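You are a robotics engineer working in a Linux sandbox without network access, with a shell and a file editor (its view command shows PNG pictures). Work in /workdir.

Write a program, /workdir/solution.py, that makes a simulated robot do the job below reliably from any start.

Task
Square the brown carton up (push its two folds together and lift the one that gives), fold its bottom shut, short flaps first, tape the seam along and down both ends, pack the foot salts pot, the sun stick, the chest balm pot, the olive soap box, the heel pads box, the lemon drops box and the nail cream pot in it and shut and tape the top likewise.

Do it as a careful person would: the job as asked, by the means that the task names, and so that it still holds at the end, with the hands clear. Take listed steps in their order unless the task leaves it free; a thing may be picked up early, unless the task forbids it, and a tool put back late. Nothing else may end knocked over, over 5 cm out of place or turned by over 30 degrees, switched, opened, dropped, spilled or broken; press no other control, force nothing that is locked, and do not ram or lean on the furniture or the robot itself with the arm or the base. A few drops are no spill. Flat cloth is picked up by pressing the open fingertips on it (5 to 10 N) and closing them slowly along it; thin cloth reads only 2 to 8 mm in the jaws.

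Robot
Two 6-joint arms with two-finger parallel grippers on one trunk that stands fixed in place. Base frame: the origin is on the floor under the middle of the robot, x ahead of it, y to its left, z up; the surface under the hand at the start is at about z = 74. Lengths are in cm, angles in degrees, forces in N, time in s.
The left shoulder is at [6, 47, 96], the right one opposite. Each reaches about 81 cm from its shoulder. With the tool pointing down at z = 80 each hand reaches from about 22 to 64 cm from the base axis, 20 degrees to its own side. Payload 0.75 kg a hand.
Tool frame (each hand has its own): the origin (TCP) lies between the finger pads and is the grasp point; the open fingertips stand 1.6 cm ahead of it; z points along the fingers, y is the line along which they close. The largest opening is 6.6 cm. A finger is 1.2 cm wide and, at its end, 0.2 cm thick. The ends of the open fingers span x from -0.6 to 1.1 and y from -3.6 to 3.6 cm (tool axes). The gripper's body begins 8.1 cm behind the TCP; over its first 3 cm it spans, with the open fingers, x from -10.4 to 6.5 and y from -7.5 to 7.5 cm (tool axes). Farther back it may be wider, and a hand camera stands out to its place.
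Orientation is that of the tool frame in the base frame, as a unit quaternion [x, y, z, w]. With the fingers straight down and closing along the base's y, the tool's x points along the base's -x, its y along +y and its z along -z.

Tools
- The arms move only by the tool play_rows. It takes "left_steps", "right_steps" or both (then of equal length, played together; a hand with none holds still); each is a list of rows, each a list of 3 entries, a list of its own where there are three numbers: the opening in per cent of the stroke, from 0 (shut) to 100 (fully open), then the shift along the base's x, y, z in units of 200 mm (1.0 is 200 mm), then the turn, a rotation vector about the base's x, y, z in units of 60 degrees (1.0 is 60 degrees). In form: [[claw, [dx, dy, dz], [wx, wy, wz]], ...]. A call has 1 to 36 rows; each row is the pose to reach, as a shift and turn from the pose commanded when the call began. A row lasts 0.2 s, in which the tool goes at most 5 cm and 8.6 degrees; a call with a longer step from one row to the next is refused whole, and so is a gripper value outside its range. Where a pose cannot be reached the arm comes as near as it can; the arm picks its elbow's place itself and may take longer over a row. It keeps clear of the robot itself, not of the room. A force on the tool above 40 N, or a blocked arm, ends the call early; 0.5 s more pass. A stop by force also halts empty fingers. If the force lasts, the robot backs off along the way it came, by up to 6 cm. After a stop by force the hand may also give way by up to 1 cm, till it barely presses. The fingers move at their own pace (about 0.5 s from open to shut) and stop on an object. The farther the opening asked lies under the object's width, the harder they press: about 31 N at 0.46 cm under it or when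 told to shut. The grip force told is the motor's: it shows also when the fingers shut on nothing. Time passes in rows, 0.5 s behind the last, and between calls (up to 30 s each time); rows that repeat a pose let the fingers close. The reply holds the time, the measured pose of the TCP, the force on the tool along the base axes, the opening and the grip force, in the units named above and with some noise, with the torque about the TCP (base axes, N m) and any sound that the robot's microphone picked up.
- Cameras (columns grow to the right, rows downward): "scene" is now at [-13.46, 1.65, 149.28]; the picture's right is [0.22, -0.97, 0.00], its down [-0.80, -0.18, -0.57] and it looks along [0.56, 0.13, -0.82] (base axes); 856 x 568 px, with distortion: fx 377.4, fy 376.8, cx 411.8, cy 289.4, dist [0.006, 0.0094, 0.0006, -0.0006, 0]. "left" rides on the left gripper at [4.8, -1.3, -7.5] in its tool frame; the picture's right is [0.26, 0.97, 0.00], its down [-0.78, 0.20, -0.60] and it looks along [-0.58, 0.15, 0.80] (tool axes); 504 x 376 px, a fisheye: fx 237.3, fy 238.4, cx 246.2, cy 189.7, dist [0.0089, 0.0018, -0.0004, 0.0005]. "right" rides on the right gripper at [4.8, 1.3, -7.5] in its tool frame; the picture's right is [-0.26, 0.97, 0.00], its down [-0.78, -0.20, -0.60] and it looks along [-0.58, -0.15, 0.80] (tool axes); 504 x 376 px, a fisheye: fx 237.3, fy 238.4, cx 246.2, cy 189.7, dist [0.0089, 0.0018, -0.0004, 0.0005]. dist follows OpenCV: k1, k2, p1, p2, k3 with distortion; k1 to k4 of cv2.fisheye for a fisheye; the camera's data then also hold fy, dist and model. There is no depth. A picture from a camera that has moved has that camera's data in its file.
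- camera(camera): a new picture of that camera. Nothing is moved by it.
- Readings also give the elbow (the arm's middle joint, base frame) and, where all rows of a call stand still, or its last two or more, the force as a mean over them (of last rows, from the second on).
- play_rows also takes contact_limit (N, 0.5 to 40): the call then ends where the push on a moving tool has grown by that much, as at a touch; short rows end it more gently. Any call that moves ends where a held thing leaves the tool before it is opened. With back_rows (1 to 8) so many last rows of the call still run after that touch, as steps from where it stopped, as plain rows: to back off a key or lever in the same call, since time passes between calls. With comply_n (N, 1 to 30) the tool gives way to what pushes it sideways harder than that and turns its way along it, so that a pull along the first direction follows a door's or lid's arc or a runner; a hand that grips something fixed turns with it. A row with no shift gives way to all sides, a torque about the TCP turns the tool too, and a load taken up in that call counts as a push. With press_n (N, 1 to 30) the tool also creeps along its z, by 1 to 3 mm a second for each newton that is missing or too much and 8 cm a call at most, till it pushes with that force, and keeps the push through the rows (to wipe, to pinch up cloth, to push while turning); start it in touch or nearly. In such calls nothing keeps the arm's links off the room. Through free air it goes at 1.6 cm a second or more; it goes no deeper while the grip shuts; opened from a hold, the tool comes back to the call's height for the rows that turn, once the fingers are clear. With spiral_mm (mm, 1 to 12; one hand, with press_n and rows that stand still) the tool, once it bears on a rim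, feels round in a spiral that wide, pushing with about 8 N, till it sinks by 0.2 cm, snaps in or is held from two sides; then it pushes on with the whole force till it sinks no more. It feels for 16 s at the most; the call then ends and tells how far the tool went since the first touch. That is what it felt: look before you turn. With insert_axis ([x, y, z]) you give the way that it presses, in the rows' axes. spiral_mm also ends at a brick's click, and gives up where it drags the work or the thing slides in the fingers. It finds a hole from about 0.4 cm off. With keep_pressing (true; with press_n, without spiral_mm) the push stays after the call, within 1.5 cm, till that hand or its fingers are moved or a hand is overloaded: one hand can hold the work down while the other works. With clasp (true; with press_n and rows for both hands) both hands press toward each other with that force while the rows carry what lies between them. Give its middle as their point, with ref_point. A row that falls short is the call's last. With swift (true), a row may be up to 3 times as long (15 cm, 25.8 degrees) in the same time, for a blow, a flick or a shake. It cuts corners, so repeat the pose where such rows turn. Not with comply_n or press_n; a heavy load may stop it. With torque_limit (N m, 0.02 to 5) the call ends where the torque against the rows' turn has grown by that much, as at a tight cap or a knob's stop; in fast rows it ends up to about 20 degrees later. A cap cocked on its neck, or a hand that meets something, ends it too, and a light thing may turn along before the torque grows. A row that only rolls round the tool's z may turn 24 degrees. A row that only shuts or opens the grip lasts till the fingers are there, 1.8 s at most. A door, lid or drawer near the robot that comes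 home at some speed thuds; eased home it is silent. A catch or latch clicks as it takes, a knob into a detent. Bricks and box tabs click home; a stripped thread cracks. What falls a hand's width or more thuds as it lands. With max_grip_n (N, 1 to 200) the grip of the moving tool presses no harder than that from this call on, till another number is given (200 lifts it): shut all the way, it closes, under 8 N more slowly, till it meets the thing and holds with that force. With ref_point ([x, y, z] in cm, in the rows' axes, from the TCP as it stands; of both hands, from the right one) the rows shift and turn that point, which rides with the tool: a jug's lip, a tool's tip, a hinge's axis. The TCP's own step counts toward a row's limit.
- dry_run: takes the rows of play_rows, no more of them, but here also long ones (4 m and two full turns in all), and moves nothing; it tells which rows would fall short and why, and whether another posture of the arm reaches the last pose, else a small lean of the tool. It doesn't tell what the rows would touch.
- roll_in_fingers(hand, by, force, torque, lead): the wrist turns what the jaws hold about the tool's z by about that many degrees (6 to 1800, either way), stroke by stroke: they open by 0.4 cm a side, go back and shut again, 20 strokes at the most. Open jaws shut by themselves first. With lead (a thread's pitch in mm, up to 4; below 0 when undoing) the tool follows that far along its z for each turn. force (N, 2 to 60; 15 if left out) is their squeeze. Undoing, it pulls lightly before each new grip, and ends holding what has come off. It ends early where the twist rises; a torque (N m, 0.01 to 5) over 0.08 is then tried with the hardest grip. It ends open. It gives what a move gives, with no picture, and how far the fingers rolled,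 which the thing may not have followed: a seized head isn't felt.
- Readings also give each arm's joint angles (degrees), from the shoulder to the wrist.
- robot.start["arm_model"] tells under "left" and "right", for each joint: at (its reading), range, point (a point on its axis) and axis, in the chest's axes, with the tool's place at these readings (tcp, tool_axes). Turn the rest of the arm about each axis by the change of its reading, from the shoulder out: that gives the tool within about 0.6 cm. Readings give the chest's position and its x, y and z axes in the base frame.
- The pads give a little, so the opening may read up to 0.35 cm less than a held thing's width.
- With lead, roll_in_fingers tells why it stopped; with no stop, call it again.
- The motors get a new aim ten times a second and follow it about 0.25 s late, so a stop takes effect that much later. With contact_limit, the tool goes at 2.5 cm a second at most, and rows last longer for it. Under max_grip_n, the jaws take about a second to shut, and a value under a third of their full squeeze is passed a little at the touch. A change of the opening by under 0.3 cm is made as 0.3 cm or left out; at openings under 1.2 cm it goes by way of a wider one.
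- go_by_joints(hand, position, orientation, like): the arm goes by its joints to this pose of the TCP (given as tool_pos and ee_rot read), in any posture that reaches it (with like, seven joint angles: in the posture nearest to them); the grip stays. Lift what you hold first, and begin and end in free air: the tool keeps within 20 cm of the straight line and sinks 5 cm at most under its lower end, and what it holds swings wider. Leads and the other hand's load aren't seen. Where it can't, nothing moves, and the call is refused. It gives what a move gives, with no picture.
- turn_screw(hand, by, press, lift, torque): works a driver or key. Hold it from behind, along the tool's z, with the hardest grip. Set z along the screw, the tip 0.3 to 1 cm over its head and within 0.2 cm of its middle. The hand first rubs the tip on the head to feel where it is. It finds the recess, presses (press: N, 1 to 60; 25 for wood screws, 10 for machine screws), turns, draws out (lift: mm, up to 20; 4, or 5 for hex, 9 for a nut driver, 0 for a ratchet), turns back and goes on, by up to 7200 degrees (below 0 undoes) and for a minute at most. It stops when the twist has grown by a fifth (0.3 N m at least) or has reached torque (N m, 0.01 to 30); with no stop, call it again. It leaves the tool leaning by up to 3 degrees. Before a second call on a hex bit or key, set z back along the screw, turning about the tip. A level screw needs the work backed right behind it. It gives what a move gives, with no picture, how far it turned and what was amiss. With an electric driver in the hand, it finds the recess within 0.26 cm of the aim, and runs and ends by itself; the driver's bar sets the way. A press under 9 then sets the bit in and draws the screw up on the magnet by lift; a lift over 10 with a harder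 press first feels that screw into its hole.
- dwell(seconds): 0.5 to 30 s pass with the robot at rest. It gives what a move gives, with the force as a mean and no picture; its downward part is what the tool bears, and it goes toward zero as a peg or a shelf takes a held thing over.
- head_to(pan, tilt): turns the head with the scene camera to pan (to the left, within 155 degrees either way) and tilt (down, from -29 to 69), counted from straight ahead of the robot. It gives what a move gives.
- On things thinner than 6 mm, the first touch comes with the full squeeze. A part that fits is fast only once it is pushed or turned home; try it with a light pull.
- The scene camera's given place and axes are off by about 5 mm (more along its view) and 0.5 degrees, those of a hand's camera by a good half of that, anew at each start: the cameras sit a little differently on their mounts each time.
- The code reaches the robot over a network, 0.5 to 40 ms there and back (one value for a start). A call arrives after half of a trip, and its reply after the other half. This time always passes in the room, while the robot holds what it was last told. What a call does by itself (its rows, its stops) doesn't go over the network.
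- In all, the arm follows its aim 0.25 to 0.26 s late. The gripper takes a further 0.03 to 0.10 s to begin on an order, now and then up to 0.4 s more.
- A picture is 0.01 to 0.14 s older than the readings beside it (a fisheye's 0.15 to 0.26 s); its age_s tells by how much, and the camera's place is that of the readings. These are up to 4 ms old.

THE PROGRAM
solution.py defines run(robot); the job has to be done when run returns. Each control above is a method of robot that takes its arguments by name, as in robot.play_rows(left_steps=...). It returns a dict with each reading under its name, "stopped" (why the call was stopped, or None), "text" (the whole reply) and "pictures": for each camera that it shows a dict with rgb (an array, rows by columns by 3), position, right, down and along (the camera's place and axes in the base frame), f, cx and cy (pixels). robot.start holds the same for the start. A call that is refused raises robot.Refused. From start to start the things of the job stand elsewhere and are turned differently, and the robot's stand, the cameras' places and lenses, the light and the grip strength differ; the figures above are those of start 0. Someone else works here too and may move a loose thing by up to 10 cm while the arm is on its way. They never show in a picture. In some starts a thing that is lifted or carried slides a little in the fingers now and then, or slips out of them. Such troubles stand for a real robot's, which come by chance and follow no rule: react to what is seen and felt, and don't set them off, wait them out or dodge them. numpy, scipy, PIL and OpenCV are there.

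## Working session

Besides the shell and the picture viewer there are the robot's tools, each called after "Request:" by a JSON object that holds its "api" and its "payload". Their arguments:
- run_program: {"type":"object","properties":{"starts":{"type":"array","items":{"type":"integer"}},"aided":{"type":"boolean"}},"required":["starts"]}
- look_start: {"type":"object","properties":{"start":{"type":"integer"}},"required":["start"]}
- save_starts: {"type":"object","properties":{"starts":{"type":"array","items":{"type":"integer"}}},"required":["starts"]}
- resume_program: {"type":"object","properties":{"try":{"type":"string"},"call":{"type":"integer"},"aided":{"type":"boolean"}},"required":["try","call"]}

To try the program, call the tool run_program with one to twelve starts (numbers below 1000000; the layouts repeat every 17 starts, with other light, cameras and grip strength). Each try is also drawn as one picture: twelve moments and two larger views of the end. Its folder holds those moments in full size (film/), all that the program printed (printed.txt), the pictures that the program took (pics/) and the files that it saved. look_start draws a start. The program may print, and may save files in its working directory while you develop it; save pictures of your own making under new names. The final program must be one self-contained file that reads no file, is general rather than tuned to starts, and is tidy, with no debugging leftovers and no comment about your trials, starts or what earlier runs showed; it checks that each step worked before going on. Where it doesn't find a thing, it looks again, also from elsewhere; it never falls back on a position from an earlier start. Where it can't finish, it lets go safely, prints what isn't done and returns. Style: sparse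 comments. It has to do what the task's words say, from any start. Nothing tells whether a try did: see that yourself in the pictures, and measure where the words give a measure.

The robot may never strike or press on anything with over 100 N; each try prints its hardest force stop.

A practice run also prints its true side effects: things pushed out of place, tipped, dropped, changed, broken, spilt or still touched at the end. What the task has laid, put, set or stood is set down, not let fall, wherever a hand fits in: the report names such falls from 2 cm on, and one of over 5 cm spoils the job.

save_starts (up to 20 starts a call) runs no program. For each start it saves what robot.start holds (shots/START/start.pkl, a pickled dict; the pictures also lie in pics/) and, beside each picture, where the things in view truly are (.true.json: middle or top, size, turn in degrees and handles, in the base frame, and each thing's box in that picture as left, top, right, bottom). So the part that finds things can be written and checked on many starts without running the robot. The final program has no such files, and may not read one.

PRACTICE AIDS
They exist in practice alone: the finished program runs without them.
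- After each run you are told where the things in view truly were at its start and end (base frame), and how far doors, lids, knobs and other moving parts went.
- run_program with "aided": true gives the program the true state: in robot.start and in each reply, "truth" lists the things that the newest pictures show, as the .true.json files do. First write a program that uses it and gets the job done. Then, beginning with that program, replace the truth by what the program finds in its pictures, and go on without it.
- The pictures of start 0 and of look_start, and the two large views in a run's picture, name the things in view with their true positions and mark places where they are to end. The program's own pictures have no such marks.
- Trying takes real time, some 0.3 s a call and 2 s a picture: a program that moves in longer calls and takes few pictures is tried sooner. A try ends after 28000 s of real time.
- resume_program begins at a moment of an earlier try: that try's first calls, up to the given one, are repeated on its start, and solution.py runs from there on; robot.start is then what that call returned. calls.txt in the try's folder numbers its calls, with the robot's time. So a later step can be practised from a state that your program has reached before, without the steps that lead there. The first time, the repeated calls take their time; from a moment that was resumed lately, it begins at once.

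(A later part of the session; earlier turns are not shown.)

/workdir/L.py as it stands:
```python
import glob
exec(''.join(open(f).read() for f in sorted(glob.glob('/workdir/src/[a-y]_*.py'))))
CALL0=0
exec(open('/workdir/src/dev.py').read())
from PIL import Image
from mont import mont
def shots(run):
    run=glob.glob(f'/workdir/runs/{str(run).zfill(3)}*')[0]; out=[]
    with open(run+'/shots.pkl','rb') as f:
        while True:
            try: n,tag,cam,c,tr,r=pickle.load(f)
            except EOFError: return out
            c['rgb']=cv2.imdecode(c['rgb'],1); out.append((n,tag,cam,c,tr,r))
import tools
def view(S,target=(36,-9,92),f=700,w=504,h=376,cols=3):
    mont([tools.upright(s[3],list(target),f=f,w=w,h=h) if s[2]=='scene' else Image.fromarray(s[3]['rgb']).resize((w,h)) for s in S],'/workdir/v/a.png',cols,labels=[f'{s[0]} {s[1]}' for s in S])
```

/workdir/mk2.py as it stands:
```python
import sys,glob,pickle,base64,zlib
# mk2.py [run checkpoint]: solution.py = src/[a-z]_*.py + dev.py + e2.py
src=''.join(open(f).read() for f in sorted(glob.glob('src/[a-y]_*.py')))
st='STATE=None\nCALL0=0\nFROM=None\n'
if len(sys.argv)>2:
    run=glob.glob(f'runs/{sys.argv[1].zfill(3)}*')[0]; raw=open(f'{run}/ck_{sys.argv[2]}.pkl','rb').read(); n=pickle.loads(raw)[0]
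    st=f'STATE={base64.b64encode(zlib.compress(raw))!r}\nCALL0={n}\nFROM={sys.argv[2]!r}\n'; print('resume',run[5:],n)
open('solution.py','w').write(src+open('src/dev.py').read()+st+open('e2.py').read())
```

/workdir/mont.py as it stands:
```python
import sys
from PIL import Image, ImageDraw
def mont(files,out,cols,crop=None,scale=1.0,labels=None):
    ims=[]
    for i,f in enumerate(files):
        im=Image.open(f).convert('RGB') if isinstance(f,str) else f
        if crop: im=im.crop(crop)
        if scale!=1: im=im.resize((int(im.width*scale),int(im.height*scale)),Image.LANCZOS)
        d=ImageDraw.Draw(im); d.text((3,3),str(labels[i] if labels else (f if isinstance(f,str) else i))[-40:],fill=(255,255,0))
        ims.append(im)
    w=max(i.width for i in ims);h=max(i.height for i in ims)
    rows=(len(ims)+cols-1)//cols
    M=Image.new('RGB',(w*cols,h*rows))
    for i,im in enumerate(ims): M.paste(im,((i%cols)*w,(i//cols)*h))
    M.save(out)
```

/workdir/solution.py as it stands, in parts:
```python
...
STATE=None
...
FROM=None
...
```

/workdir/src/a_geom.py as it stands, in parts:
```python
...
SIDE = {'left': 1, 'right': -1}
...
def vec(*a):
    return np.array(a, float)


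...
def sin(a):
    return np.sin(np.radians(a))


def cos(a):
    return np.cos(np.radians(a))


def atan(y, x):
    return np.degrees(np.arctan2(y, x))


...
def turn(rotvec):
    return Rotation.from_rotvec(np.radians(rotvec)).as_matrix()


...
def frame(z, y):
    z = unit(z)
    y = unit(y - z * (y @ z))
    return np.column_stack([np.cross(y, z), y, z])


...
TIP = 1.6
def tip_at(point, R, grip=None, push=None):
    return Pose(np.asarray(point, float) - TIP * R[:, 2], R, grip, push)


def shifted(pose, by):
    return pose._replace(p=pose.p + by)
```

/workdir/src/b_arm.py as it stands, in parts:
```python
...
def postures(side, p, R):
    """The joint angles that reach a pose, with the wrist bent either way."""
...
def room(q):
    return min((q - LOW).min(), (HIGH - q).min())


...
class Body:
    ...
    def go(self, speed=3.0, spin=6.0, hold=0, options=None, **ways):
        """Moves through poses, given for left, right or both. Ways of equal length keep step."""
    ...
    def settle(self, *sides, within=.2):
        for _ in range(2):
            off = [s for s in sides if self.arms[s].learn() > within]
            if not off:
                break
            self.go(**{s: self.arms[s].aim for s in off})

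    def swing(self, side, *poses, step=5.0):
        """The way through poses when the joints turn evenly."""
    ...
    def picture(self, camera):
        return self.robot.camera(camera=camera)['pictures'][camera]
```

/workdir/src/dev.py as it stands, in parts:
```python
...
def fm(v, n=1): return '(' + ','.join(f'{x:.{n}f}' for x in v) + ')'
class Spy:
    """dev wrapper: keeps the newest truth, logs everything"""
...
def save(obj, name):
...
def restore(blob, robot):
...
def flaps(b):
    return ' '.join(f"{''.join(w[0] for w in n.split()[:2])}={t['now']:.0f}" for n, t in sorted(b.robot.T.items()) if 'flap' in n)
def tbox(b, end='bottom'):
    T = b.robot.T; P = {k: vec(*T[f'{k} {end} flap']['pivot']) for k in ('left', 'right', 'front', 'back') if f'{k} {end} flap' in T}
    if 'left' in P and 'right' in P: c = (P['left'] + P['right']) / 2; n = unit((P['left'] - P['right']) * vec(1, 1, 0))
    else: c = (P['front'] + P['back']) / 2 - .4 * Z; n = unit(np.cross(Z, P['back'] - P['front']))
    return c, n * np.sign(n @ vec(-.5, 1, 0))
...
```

View /workdir/v/a.png

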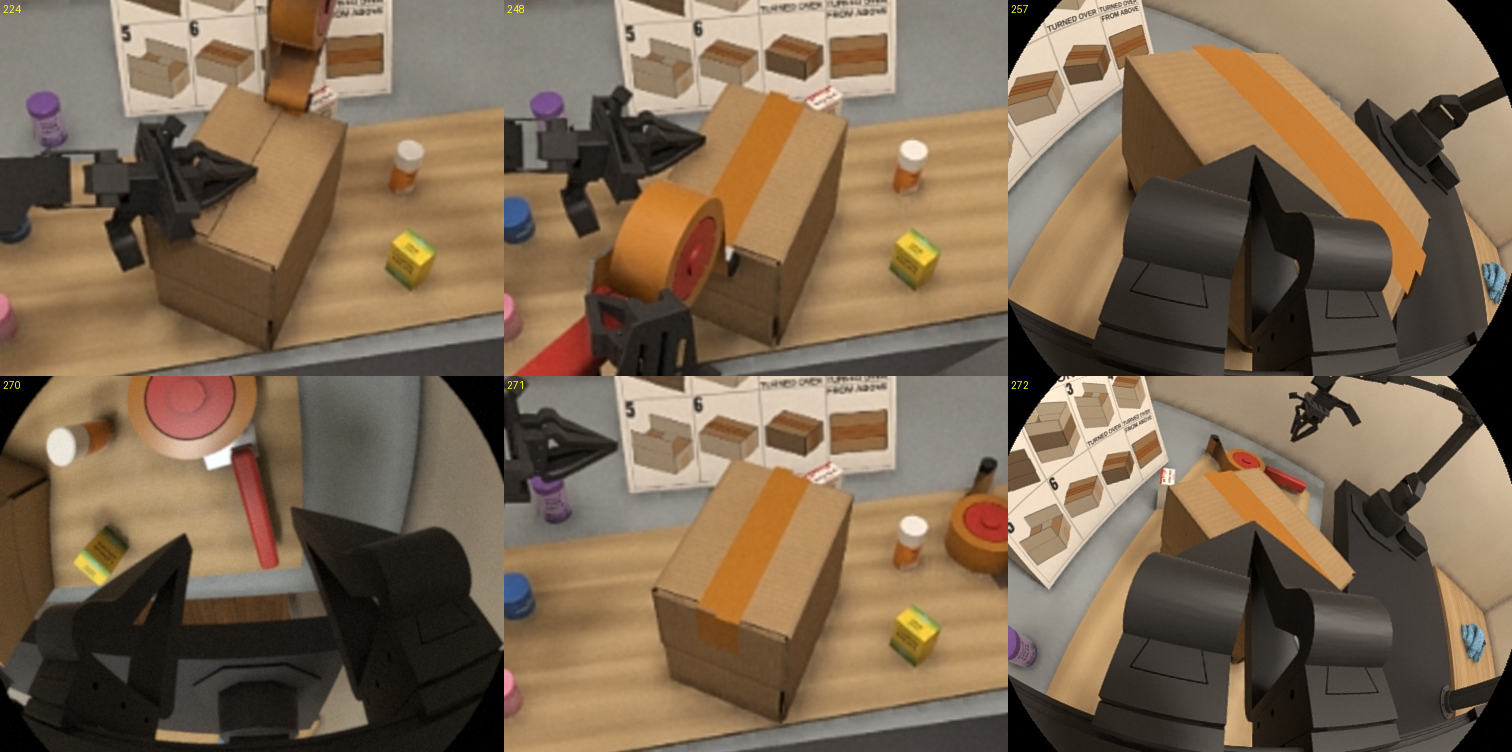

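```bash
cd /workdir; cat >> L.py <<'E'
HAND=np.array([(0,3.6,1.6),(0,-3.6,1.6)]+[(x,y,z) for x in (-2.5,2.5) for y in (-7.5,7.5) for z in (-8.1,-11)]+[(6.5,y,z) for y in (-2,2) for z in (-7.5,-11)]+[(-10.4,y,z) for y in (-3,3) for z in (-9,-15)]+[(x,y,-20) for x in (-4,4) for y in (-4,4)])
def clear(P):
    W=P.p+HAND@P.R.T; plat=np.maximum(W[:,0]-18.5,W[:,2]-83.3).min()
    return min(plat,(W[2:,2]-74.9).min())
def track(side,way,q=None,first=None):
    Q=[]
    for P in way:
        S=postures(side,P.p,P.R)
        if not S: return None
        q=(S[first or 0] if q is None else min(S,key=lambda s:np.abs(s-q).max())); Q.append(q)
    return np.array(Q)
def marg(side,way):
    best=-99
    for f in (0,1):
        Q=track(side,way,first=f)
        if Q is not None: best=max(best,min(min(room(q) for q in Q),60-np.abs(np.diff(Q,axis=0)).max() if len(Q)>1 else 99))
    return best
def yawn(y): return vec(-sin(y),cos(y),0)
E
cat > k10.py <<'E'
from L import *
def clasp(k,cc,yaw,roll,p,half=11.4):
    n=yawn(yaw); Q=turn(roll*n); d=Q@Z; z=-k*n*cos(p)-d*sin(p)
    return tip_at(cc+k*half*n,frame(z,-k*Q@np.cross(n,Z)))
print(clasp(1,vec(38,-9,87),0,0,30).R[:,0])
for yaw,p in ((58,30),(58,45),(45,30),(45,45),(30,45)):
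    for cc in (vec(37.5,-9.5,87),vec(38,-14,87),vec(41,-12,87)):
        print(yaw,p,cc,[(round(marg(h,[clasp(k,cc,yaw,0,p)])),round(clear(clasp(k,cc,yaw,0,p)),1),round(marg(h,[clasp(k,cc-7*Z,yaw,180,-p)])),round(clear(clasp(k,cc-7*Z,yaw,180,-p)),1)) for h,k in SIDE.items()])
res=[]
for sg in (1,-1):
  for pm in (-30,-15,0,15,30):
    for yaw in (0,15,30):
      for cc in (vec(36,-3,92),vec(36,-8,92),vec(41,-3,92)):
        R=np.arange(0,181,10); P=np.interp(R,(0,90,180),(30,pm,-30))
        W={h:[clasp(k,cc,yaw,sg*r,p) for r,p in zip(R,P)] for h,k in SIDE.items()}
        res.append((min(marg(h,W[h]) for h in W),sg,pm,yaw,cc,min(clear(p) for h in W for p in W[h])))
for r in sorted(res,key=lambda r:-r[0])[:8]: print(r)
E
python3 k10.py
```

```text
[ 0.   -0.5   0.87]
58 30 [37.5 -9.5 87. ] [(41, np.float64(-0.0), 30, np.float64(-2.6)), (-99, np.float64(8.4), -99, np.float64(4.0))]
58 30 [ 38. -14.  87.] [(34, np.float64(-0.0), 25, np.float64(-2.6)), (1, np.float64(8.4), -8, np.float64(4.0))]
58 30 [ 41. -12.  87.] [(36, np.float64(-0.0), 27, np.float64(-0.2)), (-99, np.float64(8.4), -99, np.float64(4.0))]
58 45 [37.5 -9.5 87. ] [(43, np.float64(3.8), 34, np.float64(-1.1)), (9, np.float64(12.2), 4, np.float64(6.9))]
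58 45 [ 38. -14.  87.] [(36, np.float64(3.8), 28, np.float64(-0.6)), (14, np.float64(12.2), 8, np.float64(6.9))]
58 45 [ 41. -12.  87.] [(38, np.float64(3.8), 30, np.float64(1.0)), (-99, np.float64(12.2), -99, np.float64(6.9))]
45 30 [37.5 -9.5 87. ] [(46, np.float64(-0.0), 35, np.float64(-0.6)), (17, np.float64(8.4), 9, np.float64(4.0))]
45 30 [ 38. -14.  87.] [(40, np.float64(-0.0), 30, np.float64(-0.6)), (19, np.float64(8.4), 11, np.float64(4.0))]
45 30 [ 41. -12.  87.] [(42, np.float64(2.1), 31, np.float64(0.8)), (10, np.float64(8.4), 2, np.float64(4.0))]
45 45 [37.5 -9.5 87. ] [(48, np.float64(3.8), 39, np.float64(1.0)), (24, np.float64(12.2), 18, np.float64(6.9))]
45 45 [ 38. -14.  87.] [(41, np.float64(3.8), 33, np.float64(1.0)), (26, np.float64(12.2), 19, np.float64(6.9))]
45 45 [ 41. -12.  87.] [(43, np.float64(3.8), 34, np.float64(3.0)), (18, np.float64(12.2), 12, np.float64(6.9))]
30 45 [37.5 -9.5 87. ] [(14, np.float64(3.8), 41, np.float64(2.5)), (37, np.float64(12.2), 29, np.float64(6.9))]
30 45 [ 38. -14.  87.] [(17, np.float64(3.8), 35, np.float64(3.0)), (38, np.float64(12.2), 30, np.float64(6.9))]
30 45 [ 41. -12.  87.] [(2, np.float64(6.8), 36, np.float64(5.0)), (32, np.float64(12.2), 25, np.float64(6.9))]
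(np.float64(38.201278358133195), -1, 0, 0, array([36., -3., 92.]), np.float64(8.42697763006663))
(np.float64(35.50740495907773), -1, 0, 0, array([36., -8., 92.]), np.float64(8.42697763006663))
(np.float64(34.80285687628475), -1, 15, 0, array([36., -3., 92.]), np.float64(6.930830674484092))
(np.float64(34.48671270811156), -1, 15, 0, array([41., -3., 92.]), np.float64(8.824915063261415))
(np.float64(33.57449214302244), -1, -15, 0, array([36., -3., 92.]), np.float64(8.735845049421869))
(np.float64(33.378696206458855), -1, 0, 0, array([41., -3., 92.]), np.float64(9.378494284060125))
(np.float64(30.804778335300952), -1, -15, 0, array([36., -8., 92.]), np.float64(8.735845049421869))
(np.float64(28.596853168617088), -1, 15, 0, array([36., -8., 92.]), np.float64(6.930830674484092))
```

```bash
cd /workdir; cat > e2.py <<'E'
def yawn(y): return vec(-sin(y),cos(y),0)
def clasp(k,cc,yaw,roll,p,half=11.4,F=0):
    n=yawn(yaw); Q=turn(-roll*n); d=Q@Z; z=-k*n*cos(p)-d*sin(p)
    return tip_at(cc+k*half*n,frame(z,-k*Q@np.cross(n,Z)),6.5,(-k*F*n,TIP*Z))
def spread(H,o,th,r=5.8,tilt=20,inside=0):
    R=frame(-Z*cos(tilt)-o*sin(tilt),np.cross(Z,o)); return tip_at(H+r*(o*sin(th)+Z*cos(th))-inside*o,R,0)
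def run(robot):
    robot=Spy(robot); b=restore(STATE,robot); b.picture('scene')
    def rep(tag):
        b.picture('scene'); t=robot.T.get('brown carton',{}); print(robot.n,tag,[fm(a.p-a.aim.p) for a in (b.left,b.right)],flaps(b),t.get('centre'),t.get('yaw'),t.get('tilt'),*b.sounds); b.sounds=[]
    if FROM=='taped':
        c,n=tbox(b); yaw=atan(-n[0],n[1]); cc=c-5*Z
        W=lambda *a,**kw:{h:clasp(k,*a,**kw) for h,k in SIDE.items()}
        b.go(**{h:b.swing(h,p) for h,p in W(cc+14*Z,yaw,0,50,13).items()}); b.go(**W(cc+2*Z,yaw,0,50,13)); b.settle('left','right'); b.picture('right'); b.picture('left')
        b.go(**W(cc,yaw,0,50,12.2)); b.go(**W(cc,yaw,0,50,11.6,8),speed=.6,hold=1); rep('clasp')
        b.go(**W(cc+5*Z,yaw,0,45,11.6,8),speed=1); rep('lift')
        mid=vec(37,-4,92.5)
        way=[W(cc+5*Z+(mid-cc-5*Z)*t,yaw*(1-t),0,45-15*t,11.6,8) for t in np.linspace(0,1,15)]
        b.go(**{h:[w[h] for w in way] for h in SIDE}); rep('yaw')
        for a in (0,90):
            way=[W(mid,0,r,30*cos(r),11.6,8) for r in np.arange(a+5,a+91,5)]
            b.go(**{h:[w[h] for w in way] for h in SIDE}); rep('roll')
        end=vec(39,-8,83)
        way=[W(mid+(end-mid)*t,45*t,180,-30-15*t,11.6,8) for t in np.linspace(0,1,12)]
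        b.go(**{h:[w[h] for w in way] for h in SIDE}); rep('yaw')
        end[2]=79.5; b.go(**W(end,45,180,-45,11.6,8),speed=.6); rep('down'); b.go(**W(end,45,180,-45,13),speed=.8); b.go(**W(end+22*Z,45,180,-45,14)); rep('free'); save(b,'turned')
    c,n=tbox(b,'top'); m=np.cross(n,Z); print(c,n)
    for o,d in ((n,11.2),(m,7.7)):
        P=lambda th,up=0,**kw:{h:shifted(spread(c+k*d*o,k*o,th,**kw),up*Z) for h,k in SIDE.items()}
        b.go(**{h:b.swing(h,p) for h,p in P(0,8,inside=2).items()}); b.settle('left','right'); b.go(**P(0,inside=2)); rep('in')
        for T in ((15,30,45,60),(75,90,105,115)):
            way=[P(t,tilt=20-t/6) for t in T]; b.go(**{h:[w[h] for w in way] for h in SIDE},speed=1,hold=2); rep(T[-1])
        b.go(**P(90,2,r=9,tilt=0),speed=1); b.go(**P(90,16,r=9,tilt=0)); rep('rest')
    save(b,'opened')
E
python3 mk2.py 52 taped
```

```text
resume 052_start3 272
```

Request:
{"api": "resume_program", "payload": {"try": "052_start3", "call": 272, "aided": true}}

```text
start 3: the program crashed; ended at 444 s after 1 calls; force stops 0; side effects: none; picture: runs/053_start3/film.png
truly, at the start (base frame, cm): foot salts pot middle [63.8, 16.5, 77.7], turned -75.0 degrees; brown carton inside top [36.1, 1.3, 82.7], turned -88.0 degrees; sun stick middle [45.9, -31.3, 78.8], turned -70.0 degrees; chest balm pot middle [45.6, 22.1, 77.0], turned -33.0 degrees; olive soap box middle [37.2, 29.0, 78.6], turned -160.0 degrees; heel pads box middle [58.2, -21.8, 78.4], turned 118.0 degrees; lemon drops box middle [31.8, -27.7, 77.9], turned 34.0 degrees; nail cream pot middle [31.4, 22.3, 77.4], turned 12.0 degrees; brown carton back bottom flap middle [32.2, -13.8, 76.0], turned to 0.0 degrees (shut 90.0, open 0.0); brown carton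 back wall middle [41.1, -13.5, 76.0], turned to 178.0 degrees (shut 90.0, open 0.0); packing board middle [40.8, -6.1, 74.4], turned -88.0 degrees; brown carton front bottom flap middle [31.7, 1.2, 75.1], turned to 0.0 degrees (shut 90.0, open 0.0); brown carton back top flap middle [50.0, -13.3, 76.0], turned to 0.0 degrees (shut 90.0, open 0.0); brown carton left bottom flap middle [32.0, 4.7, 75.7], turned to 0.0 degrees (shut 90.0, open 0.0); brown carton left wall middle [40.5, 4.9, 75.7], turned to 2.0 degrees (shut 90.0, open 0.0); brown carton front top flap middle [49.5, 1.7, 75.1], turned to 0.0 degrees (shut 90.0, open 0.0)
truly, at the end (base frame, cm): brown carton middle [33.8, -16.4, 87.5], turned -31.0 degrees; foot salts pot middle [63.8, 16.5, 77.7], turned -75.0 degrees; brown carton inside top [37.7, -9.8, 92.0], turned -31.0 degrees; sun stick middle [46.0, -32.1, 78.8], turned -70.0 degrees; chest balm pot middle [46.4, 21.0, 77.0], turned -30.0 degrees; olive soap box middle [37.5, 28.2, 78.6], turned -160.0 degrees; heel pads box middle [58.3, -22.7, 78.4], turned 118.0 degrees; lemon drops box middle [32.0, -28.7, 77.9], turned 32.0 degrees; nail cream pot middle [31.7, 21.5, 77.4], turned 11.0 degrees; red tape gun middle [43.7, -45.4, 77.8], turned 10.0 degrees; brown carton back bottom flap middle [40.2, -6.8, 92.6], turned to 90.2 degrees (shut 90.0, open 0.0); brown carton back wall middle [42.1, -3.5, 87.5], turned to 92.6 degrees (shut 90.0, open 0.0); brown carton left bottom flap middle [31.5, -6.3, 92.2], turned to 89.9 degrees (shut 90.0, open 0.0); brown carton front bottom flap middle [35.7, -13.1, 92.6], turned to 90.1 degrees (shut 90.0, open 0.0); brown carton right bottom flap middle [44.4, -13.6, 92.2], turned to 89.9 degrees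 (shut 90.0, open 0.0); brown carton left wall middle [28.3, -4.3, 87.5], turned to 87.4 degrees (shut 90.0, open 0.0)
truly, parts that move: brown carton back bottom flap turns from 90 (shut) to 0 (open) degrees: 0 at the start, 0 to 90.3 on the way, 90.2 at the end; brown carton back wall turns from 90 (shut) to 0 (open) degrees: 178 at the start, 92.5 to 178 on the way, 92.6 at the end; brown carton front bottom flap turns from 90 (shut) to 0 (open) degrees: 0 at the start, 0 to 90.3 on the way, 90.1 at the end; brown carton back top flap turns from 90 (shut) to 0 (open) degrees: 0 at the start, 0 to 0 on the way, 0 at the end; brown carton left bottom flap turns from 90 (shut) to 0 (open) degrees: 0 at the start, 0 to 90 on the way, 89.9 at the end; brown carton left wall turns from 90 (shut) to 0 (open) degrees: 2 at the start, 2 to 87.5 on the way, 87.4 at the end; brown carton front top flap turns from 90 (shut) to 0 (open) degrees: 0 at the start, 0 to 2.1 on the way, 1.7 at the end; brown carton right bottom flap turns from 90 (shut) to 0 (open) degrees: 89.7 at the start, 89.7 to 90 on the way, 89.9 at the end
Traceback (most recent call last):
  File "solution.py", line 357, in run
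    b.go(**{h:b.swing(h,p) for h,p in W(cc+14*Z,yaw,0,50,13).items()}); b.go(**W(cc+2*Z,yaw,0,50,13)); b.settle('left','right'); b.picture('right'); b.picture('left')
              ~~~~~~~^^^^^
  File "solution.py", line 278, in swing
    raise Failed(f'the {side} arm does not reach {pose.p.round()}')
<run_path>.Failed: the right arm does not reach [ 50. -17. 102.]
```

```bash
cd /workdir; ls; cat src/a_geom.py; cat src/b_arm.py
```

```text
L.py
e1.py
e2.py
k1.py
k10.py
k2.py
k3.py
k4.py
k5.py
k6.py
k7.py
k8.py
k9.py
kin.py
lib0.py
mk.py
mk2.py
mont.py
pics
res.txt
runs
shots
solution.py
src
start0
sv.py
tools.py
v
"""Squares up, folds, tapes, packs and seals a carton with two soft arms. Units: cm, degrees, N."""
import math
from collections import namedtuple

import cv2
import numpy as np
from scipy.spatial.transform import Rotation

SIDE = {'left': 1, 'right': -1}
X, Y, Z = np.eye(3)
Pose = namedtuple('Pose', 'p R grip push', defaults=(None, None))


class Failed(Exception):
    pass


# ---------------------------------------------------------------- geometry

def vec(*a):
    return np.array(a, float)


def unit(v):
    return np.asarray(v, float) / np.linalg.norm(v)


def sin(a):
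    return np.sin(np.radians(a))


def cos(a):
    return np.cos(np.radians(a))


def atan(y, x):
    return np.degrees(np.arctan2(y, x))


def wrap(a, period=360):
    return (a + period / 2) % period - period / 2


def turn(rotvec):
    return Rotation.from_rotvec(np.radians(rotvec)).as_matrix()


def turn_of(R):
    return np.degrees(Rotation.from_matrix(R).as_rotvec())


def rx(a):
    c, s = cos(a), sin(a)
    return np.array([[1, 0, 0], [0, c, -s], [0, s, c]])


def ry(a):
    c, s = cos(a), sin(a)
    return np.array([[c, 0, s], [0, 1, 0], [-s, 0, c]])


def rz(a):
    c, s = cos(a), sin(a)
    return np.array([[c, -s, 0], [s, c, 0], [0, 0, 1]])


def frame(z, y):
    z = unit(z)
    y = unit(y - z * (y @ z))
    return np.column_stack([np.cross(y, z), y, z])


DOWN = frame(-Z, Y)
TIP = 1.6


def tip_at(point, R, grip=None, push=None):
    return Pose(np.asarray(point, float) - TIP * R[:, 2], R, grip, push)


def shifted(pose, by):
    return pose._replace(p=pose.p + by)


# ---------------------------------------------------------------- arms

LOW = vec(-175, -104, 14, -175, -105, -175)
HIGH = vec(175, 70, 178, 175, 126, 175)
FRICTION = vec(.13, .66, .38, .15, .18, .2)
STIFFNESS = np.radians(vec(80, 80, 80, 40, 40, 10))
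STROKE = 6.59


def forward(side, q):
    """Tool position, tool axes and the six joints' axes and places."""
    k = -SIDE[side]
    R0 = rz(k * q[0])
    R1 = R0 @ ry(q[1])
    R2 = R1 @ ry(q[2])
    R3 = R2 @ rz(k * q[3])
    R5 = R3 @ ry(q[4]) @ rz(k * q[5])
    shoulder = vec(6, -47 * k, 96)
    elbow = shoulder + R1 @ vec(5.955, 0, 30)
    wrist = elbow + 30 * R2[:, 2]
    axes = np.array([k * Z, R0[:, 1], R0[:, 1], k * R2[:, 2], R3[:, 1], k * R5[:, 2]])
    return wrist + 20 * R5[:, 2], R5, axes, np.array([shoulder, shoulder, elbow, wrist, wrist, wrist])


def postures(side, p, R):
    """The joint angles that reach a pose, with the wrist bent either way."""
    w = p - 20 * R[:, 2] - vec(6, 47 * SIDE[side], 96)
    upper, fore = 30.585, 30.0
    c = (w @ w - upper ** 2 - fore ** 2) / (2 * upper * fore)
    if c > 1:
        return []
    bend = math.degrees(math.acos(max(-1, c)))
    q0 = atan(w[1], w[0])
    q1 = atan(math.hypot(w[0], w[1]), w[2]) - atan(fore * sin(bend), upper + fore * cos(bend)) - 11.22
    q2 = bend + 11.22
    M = (rz(q0) @ ry(q1 + q2)).T @ R
    q3, q4, q5 = atan(M[1, 2], M[0, 2]), atan(math.hypot(M[0, 2], M[1, 2]), M[2, 2]), atan(M[2, 1], -M[2, 0])
    k = -SIDE[side]
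    return [vec(k * q0, q1, q2, wrap(k * q3 + flip), sign * q4, wrap(k * q5 + flip))
            for sign, flip in ((1, 0), (-1, 180))]


def room(q):
    return min((q - LOW).min(), (HIGH - q).min())


def inverse(side, p, R, near, least=0):
    found = [q for q in postures(side, p, R) if room(q) > least]
    return min(found, key=lambda q: np.abs(q - near).max(), default=None)


class Arm:
    """One arm. Its commands lead the wanted pose by the sag, friction and push that the soft joints need."""

    def __init__(self, side, reading):
        self.side = side
        self.bias = np.zeros(6)
        self.load = None
        self.read(reading)
        self.grip = self.opening
        self.restart()

    def read(self, reading):
        self.p = vec(*reading[self.side + '_tool_pos'])
        self.R = Rotation.from_quat(reading[self.side + '_ee_rot']).as_matrix()
        self.opening = reading[self.side + '_opening']
        self.joints = np.delete(vec(*reading[self.side + '_joint angles']), 2)

    def restart(self):
        self.sent = self.p, self.R
        self.aim = Pose(self.p, self.R)
        self.q = self.measured()
        self.slip = np.zeros(6)

    def measured(self):
        q = inverse(self.side, self.p, self.R, self.joints, -20)
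        return self.joints if q is None else q

    @property
    def tip(self):
        return self.p + TIP * self.R[:, 2]

    def give(self, q, force, point):
        """How far the joints yield to a force on a point of the tool."""
        p, R, axes, places = forward(self.side, q)
        return np.cross(axes, p + R @ point - places) @ force / 100 / STIFFNESS

    def sag(self, q):
        sag = self.bias + vec(0, .026 * (q[1] - 8), .25, 0, 0, 0)
        return sag if self.load is None else sag + self.give(q, -self.load[0] * Z, self.load[1])

    def command(self, pose):
        q = inverse(self.side, pose.p, pose.R, self.q, -3)
        if q is None:
            raise Failed(f'the {self.side} arm does not reach {pose.p.round()}')
        self.slip = np.clip(self.slip + (q - self.q) / .25, -1, 1)
        self.q, self.aim = q, pose
        if pose.grip is not None:
            self.grip = pose.grip
        lead = FRICTION * self.slip - self.sag(q)
        if pose.push is not None:
            lead += self.give(q, *pose.push)
        return (*forward(self.side, q + lead)[:2], self.grip)

    def learn(self):
        """In free air: takes the error that is left into the bias, and returns it in cm."""
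        error = self.measured() - self.q
        if np.abs(error).max() < 6:
            self.bias += error
            self.slip = np.where(np.abs(error) > .15, -np.sign(error), self.slip)
        return np.linalg.norm(self.p - self.aim.p)


def between(a, b, t):
    push = None
    if a.push is not None or b.push is not None:
        f0, f1 = (np.zeros(3) if e.push is None else e.push[0] for e in (a, b))
        push = f0 + (f1 - f0) * t, (b.push or a.push)[1]
    return Pose(a.p + (b.p - a.p) * t, turn(turn_of(b.R @ a.R.T) * t) @ a.R, b.grip, push)


def steps_between(p0, R0, p1, R1, speed, spin):
    return max(1, math.ceil(max(np.linalg.norm(p1 - p0) / speed, np.linalg.norm(turn_of(R1 @ R0.T)) / spin) - 1e-6))


class Body:
    def __init__(self, robot):
        self.robot = robot
        self.arms = {side: Arm(side, robot.start) for side in SIDE}
        self.left, self.right = self.arms['left'], self.arms['right']
        self.sounds = []

    def take(self, reply):
        for arm in self.arms.values():
            arm.read(reply)
            if reply['stopped']:
                arm.restart()
        self.sounds += str(reply.get('heard') or '').replace(',', ' ').split()
        return not reply['stopped']

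    def go(self, speed=3.0, spin=6.0, hold=0, options=None, **ways):
        """Moves through poses, given for left, right or both. Ways of equal length keep step."""
        ways = {s: [w] if isinstance(w, Pose) else list(w) for s, w in ways.items()}
        counts = {s: [steps_between(a.p, a.R, b.p, b.R, speed, spin) for a, b in zip([self.arms[s].aim] + w, w)]
                  for s, w in ways.items()}
        if len({len(w) for w in ways.values()}) == 1:
            counts = dict.fromkeys(ways, np.max(list(counts.values()), 0))
        poses = {s: [between(a, b, (i + 1) / n) if i + 1 < n else b
                     for a, b, n in zip([self.arms[s].aim] + w, w, counts[s]) for i in range(n)]
                 for s, w in ways.items()}
        for s, way in poses.items():
            for pose in way:
                if not any(room(q) > -3 for q in postures(s, pose.p, pose.R)):
                    raise Failed(f'the {s} arm does not reach {pose.p.round()}')
        last = {s: self.arms[s].sent for s in ways}
        rows = []
        for i in range(max(map(len, poses.values())) + hold):
            now = {s: self.arms[s].command(w[min(i, len(w) - 1)]) for s, w in poses.items()}
            n = max(steps_between(*last[s][:2], *now[s][:2], 4.9, 8.4) for s in now)
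            rows += [{s: between(Pose(*last[s][:2]), Pose(*now[s]), (j + 1) / n) for s in now} for j in range(n)]
            last = now
        for i in range(0, len(rows), 36):
            if not self.play(rows[i:i + 36], options or {}):
                return False
        return True

    def play(self, rows, options):
        steps = {}
        for side in rows[0]:
            p, R = self.arms[side].sent
            steps[side + '_steps'] = [[float(np.clip(100 * r[side].grip / STROKE, 0, 100)),
                                       ((r[side].p - p) / 20).tolist(),
                                       (turn_of(r[side].R @ R.T) / 60).tolist()] for r in rows]
        reply = self.robot.play_rows(**steps, **options)
        for side, row in rows[-1].items():
            self.arms[side].sent = row.p, row.R
        return self.take(reply)

    def settle(self, *sides, within=.2):
        for _ in range(2):
            off = [s for s in sides if self.arms[s].learn() > within]
            if not off:
                break
            self.go(**{s: self.arms[s].aim for s in off})

    def swing(self, side, *poses, step=5.0):
        """The way through poses when the joints turn evenly."""
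        q, way = self.arms[side].q, []
        for pose in poses:
            goal = inverse(side, pose.p, pose.R, q, 6)
            if goal is None:
                goal = inverse(side, pose.p, pose.R, q)
            if goal is None:
                raise Failed(f'the {side} arm does not reach {pose.p.round()}')
            n = max(1, math.ceil(np.abs(goal - q).max() / step))
            way += [Pose(*forward(side, q + (goal - q) * (i + 1) / n)[:2], pose.grip) for i in range(n)]
            q = goal
        return way

    def picture(self, camera):
        return self.robot.camera(camera=camera)['pictures'][camera]
```

```bash
cd /workdir; cat src/dev.py; cat mk2.py; cat e2.py; cat L.py
```

```text
import pickle, base64, zlib
np.set_printoptions(precision=2, suppress=True, linewidth=160)
def fm(v, n=1): return '(' + ','.join(f'{x:.{n}f}' for x in v) + ')'
class Spy:
    """dev wrapper: keeps the newest truth, logs everything"""
    def __init__(s, robot): s._r = robot; s.start = robot.start; s.Refused = robot.Refused; s.T = {}; s.last = robot.start; s.n = CALL0; s.tag = ''; s.note(robot.start)
    def note(s, r):
        if r.get('truth'): s.T = {t['name'].replace('brown carton ', ''): t for t in r['truth']}
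        if 'time_s' in r: s.last = r
    def __getattr__(s, k):
        f = getattr(s._r, k)
        def g(**a):
            r = f(**a); s.n += 1; s.note(r)
            if r.get('stopped'): print('STOP', s.n, r['stopped'][:80])
            if k == 'camera':
                c = r['pictures'][a['camera']]
                with open('shots.pkl', 'ab') as o: pickle.dump((s.n, s.tag, a['camera'], {**c, 'rgb': cv2.imencode('.png', c['rgb'])[1]}, r.get('truth'), {k: v for k, v in s.last.items() if k not in ('pictures', 'text', 'truth')}), o)
            return r
        return g
def save(obj, name):
    b = obj if isinstance(obj, Body) else obj.body
    r = b.robot; b.robot = None
    def flat(o):
        if isinstance(o, Pose): return ('#Pose', [flat(x) for x in o])
        if type(o).__module__ == Body.__module__: return ('#' + type(o).__name__, {k: flat(v) for k, v in o.__dict__.items() if k not in ('left', 'right') or not isinstance(v, Arm)})
        if isinstance(o, dict): return {k: flat(v) for k, v in o.items()}
        if isinstance(o, (list, tuple)): return type(o)(flat(x) for x in o)
        return o
    pickle.dump((r.n, flat(obj)), open(f'ck_{name}.pkl', 'wb')); b.robot = r
def restore(blob, robot):
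    def un(o):
        if isinstance(o, tuple) and len(o) == 2 and isinstance(o[0], str) and o[0][:1] == '#':
            if o[0] == '#Pose': return Pose(*[un(x) for x in o[1]])
            x = object.__new__(globals()[o[0][1:]]); x.__dict__.update({k: un(v) for k, v in o[1].items()}); return x
        if isinstance(o, dict): return {k: un(v) for k, v in o.items()}
        if isinstance(o, (list, tuple)): return type(o)(un(x) for x in o)
        return o
    obj = un(pickle.loads(zlib.decompress(base64.b64decode(blob)))[1])
    b = obj if isinstance(obj, Body) else obj.body
    b.robot = robot; b.left, b.right = b.arms['left'], b.arms['right']
    if b is not obj: obj.left, obj.right = b.left, b.right
    return obj
def flaps(b):
    return ' '.join(f"{''.join(w[0] for w in n.split()[:2])}={t['now']:.0f}" for n, t in sorted(b.robot.T.items()) if 'flap' in n)
def tbox(b, end='bottom'):
    T = b.robot.T; P = {k: vec(*T[f'{k} {end} flap']['pivot']) for k in ('left', 'right', 'front', 'back') if f'{k} {end} flap' in T}
    if 'left' in P and 'right' in P: c = (P['left'] + P['right']) / 2; n = unit((P['left'] - P['right']) * vec(1, 1, 0))
    else: c = (P['front'] + P['back']) / 2 - .4 * Z; n = unit(np.cross(Z, P['back'] - P['front']))
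    return c, n * np.sign(n @ vec(-.5, 1, 0))
def guntrue(b):
    t = b.robot.T['red tape gun']; h = vec(*t['handles'][0]); d = unit(vec(*t['centre']) - h)
    w = unit(np.cross(d, -b.right.R[:, 1])); u = turn(-10.2 * w) @ d; G = np.column_stack([u, np.cross(w, u), w])
    return h + 23.5 * u - 3.3 * G[:, 1], G
import sys,glob,pickle,base64,zlib
# mk2.py [run checkpoint]: solution.py = src/[a-z]_*.py + dev.py + e2.py
src=''.join(open(f).read() for f in sorted(glob.glob('src/[a-y]_*.py')))
st='STATE=None\nCALL0=0\nFROM=None\n'
if len(sys.argv)>2:
    run=glob.glob(f'runs/{sys.argv[1].zfill(3)}*')[0]; raw=open(f'{run}/ck_{sys.argv[2]}.pkl','rb').read(); n=pickle.loads(raw)[0]
    st=f'STATE={base64.b64encode(zlib.compress(raw))!r}\nCALL0={n}\nFROM={sys.argv[2]!r}\n'; print('resume',run[5:],n)
open('solution.py','w').write(src+open('src/dev.py').read()+st+open('e2.py').read())
def yawn(y): return vec(-sin(y),cos(y),0)
def clasp(k,cc,yaw,roll,p,half=11.4,F=0):
    n=yawn(yaw); Q=turn(-roll*n); d=Q@Z; z=-k*n*cos(p)-d*sin(p)
    return tip_at(cc+k*half*n,frame(z,-k*Q@np.cross(n,Z)),6.5,(-k*F*n,TIP*Z))
def spread(H,o,th,r=5.8,tilt=20,inside=0):
    R=frame(-Z*cos(tilt)-o*sin(tilt),np.cross(Z,o)); return tip_at(H+r*(o*sin(th)+Z*cos(th))-inside*o,R,0)
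def run(robot):
    robot=Spy(robot); b=restore(STATE,robot); b.picture('scene')
    def rep(tag):
        b.picture('scene'); t=robot.T.get('brown carton',{}); print(robot.n,tag,[fm(a.p-a.aim.p) for a in (b.left,b.right)],flaps(b),t.get('centre'),t.get('yaw'),t.get('tilt'),*b.sounds); b.sounds=[]
    if FROM=='taped':
        c,n=tbox(b); yaw=atan(-n[0],n[1]); cc=c-5*Z
        W=lambda *a,**kw:{h:clasp(k,*a,**kw) for h,k in SIDE.items()}
        b.go(**{h:b.swing(h,p) for h,p in W(cc+14*Z,yaw,0,50,13).items()}); b.go(**W(cc+2*Z,yaw,0,50,13)); b.settle('left','right'); b.picture('right'); b.picture('left')
        b.go(**W(cc,yaw,0,50,12.2)); b.go(**W(cc,yaw,0,50,11.6,8),speed=.6,hold=1); rep('clasp')
        b.go(**W(cc+5*Z,yaw,0,45,11.6,8),speed=1); rep('lift')
        mid=vec(37,-4,92.5)
        way=[W(cc+5*Z+(mid-cc-5*Z)*t,yaw*(1-t),0,45-15*t,11.6,8) for t in np.linspace(0,1,15)]
        b.go(**{h:[w[h] for w in way] for h in SIDE}); rep('yaw')
        for a in (0,90):
            way=[W(mid,0,r,30*cos(r),11.6,8) for r in np.arange(a+5,a+91,5)]
            b.go(**{h:[w[h] for w in way] for h in SIDE}); rep('roll')
        end=vec(39,-8,83)
        way=[W(mid+(end-mid)*t,45*t,180,-30-15*t,11.6,8) for t in np.linspace(0,1,12)]
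        b.go(**{h:[w[h] for w in way] for h in SIDE}); rep('yaw')
        end[2]=79.5; b.go(**W(end,45,180,-45,11.6,8),speed=.6); rep('down'); b.go(**W(end,45,180,-45,13),speed=.8); b.go(**W(end+22*Z,45,180,-45,14)); rep('free'); save(b,'turned')
    c,n=tbox(b,'top'); m=np.cross(n,Z); print(c,n)
    for o,d in ((n,11.2),(m,7.7)):
        P=lambda th,up=0,**kw:{h:shifted(spread(c+k*d*o,k*o,th,**kw),up*Z) for h,k in SIDE.items()}
        b.go(**{h:b.swing(h,p) for h,p in P(0,8,inside=2).items()}); b.settle('left','right'); b.go(**P(0,inside=2)); rep('in')
        for T in ((15,30,45,60),(75,90,105,115)):
            way=[P(t,tilt=20-t/6) for t in T]; b.go(**{h:[w[h] for w in way] for h in SIDE},speed=1,hold=2); rep(T[-1])
        b.go(**P(90,2,r=9,tilt=0),speed=1); b.go(**P(90,16,r=9,tilt=0)); rep('rest')
    save(b,'opened')
import glob
exec(''.join(open(f).read() for f in sorted(glob.glob('/workdir/src/[a-y]_*.py'))))
CALL0=0
exec(open('/workdir/src/dev.py').read())
from PIL import Image
from mont import mont
def shots(run):
    run=glob.glob(f'/workdir/runs/{str(run).zfill(3)}*')[0]; out=[]
    with open(run+'/shots.pkl','rb') as f:
        while True:
            try: n,tag,cam,c,tr,r=pickle.load(f)
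            except EOFError: return out
            c['rgb']=cv2.imdecode(c['rgb'],1); out.append((n,tag,cam,c,tr,r))
import tools
def view(S,target=(36,-9,92),f=700,w=504,h=376,cols=3):
    mont([tools.upright(s[3],list(target),f=f,w=w,h=h) if s[2]=='scene' else Image.fromarray(s[3]['rgb']).resize((w,h)) for s in S],'/workdir/v/a.png',cols,labels=[f'{s[0]} {s[1]}' for s in S])
HAND=np.array([(0,3.6,1.6),(0,-3.6,1.6)]+[(x,y,z) for x in (-2.5,2.5) for y in (-7.5,7.5) for z in (-8.1,-11)]+[(6.5,y,z) for y in (-2,2) for z in (-7.5,-11)]+[(-10.4,y,z) for y in (-3,3) for z in (-9,-15)]+[(x,y,-20) for x in (-4,4) for y in (-4,4)])
def clear(P):
    W=P.p+HAND@P.R.T; plat=np.maximum(W[:,0]-18.5,W[:,2]-83.3).min()
    return min(plat,(W[2:,2]-74.9).min())
def track(side,way,q=None,first=None):
    Q=[]
    for P in way:
        S=postures(side,P.p,P.R)
        if not S: return None
        q=(S[first or 0] if q is None else min(S,key=lambda s:np.abs(s-q).max())); Q.append(q)
    return np.array(Q)
def marg(side,way):
    best=-99
    for f in (0,1):
        Q=track(side,way,first=f)
        if Q is not None: best=max(best,min(min(room(q) for q in Q),60-np.abs(np.diff(Q,axis=0)).max() if len(Q)>1 else 99))
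    return best
def yawn(y): return vec(-sin(y),cos(y),0)
```

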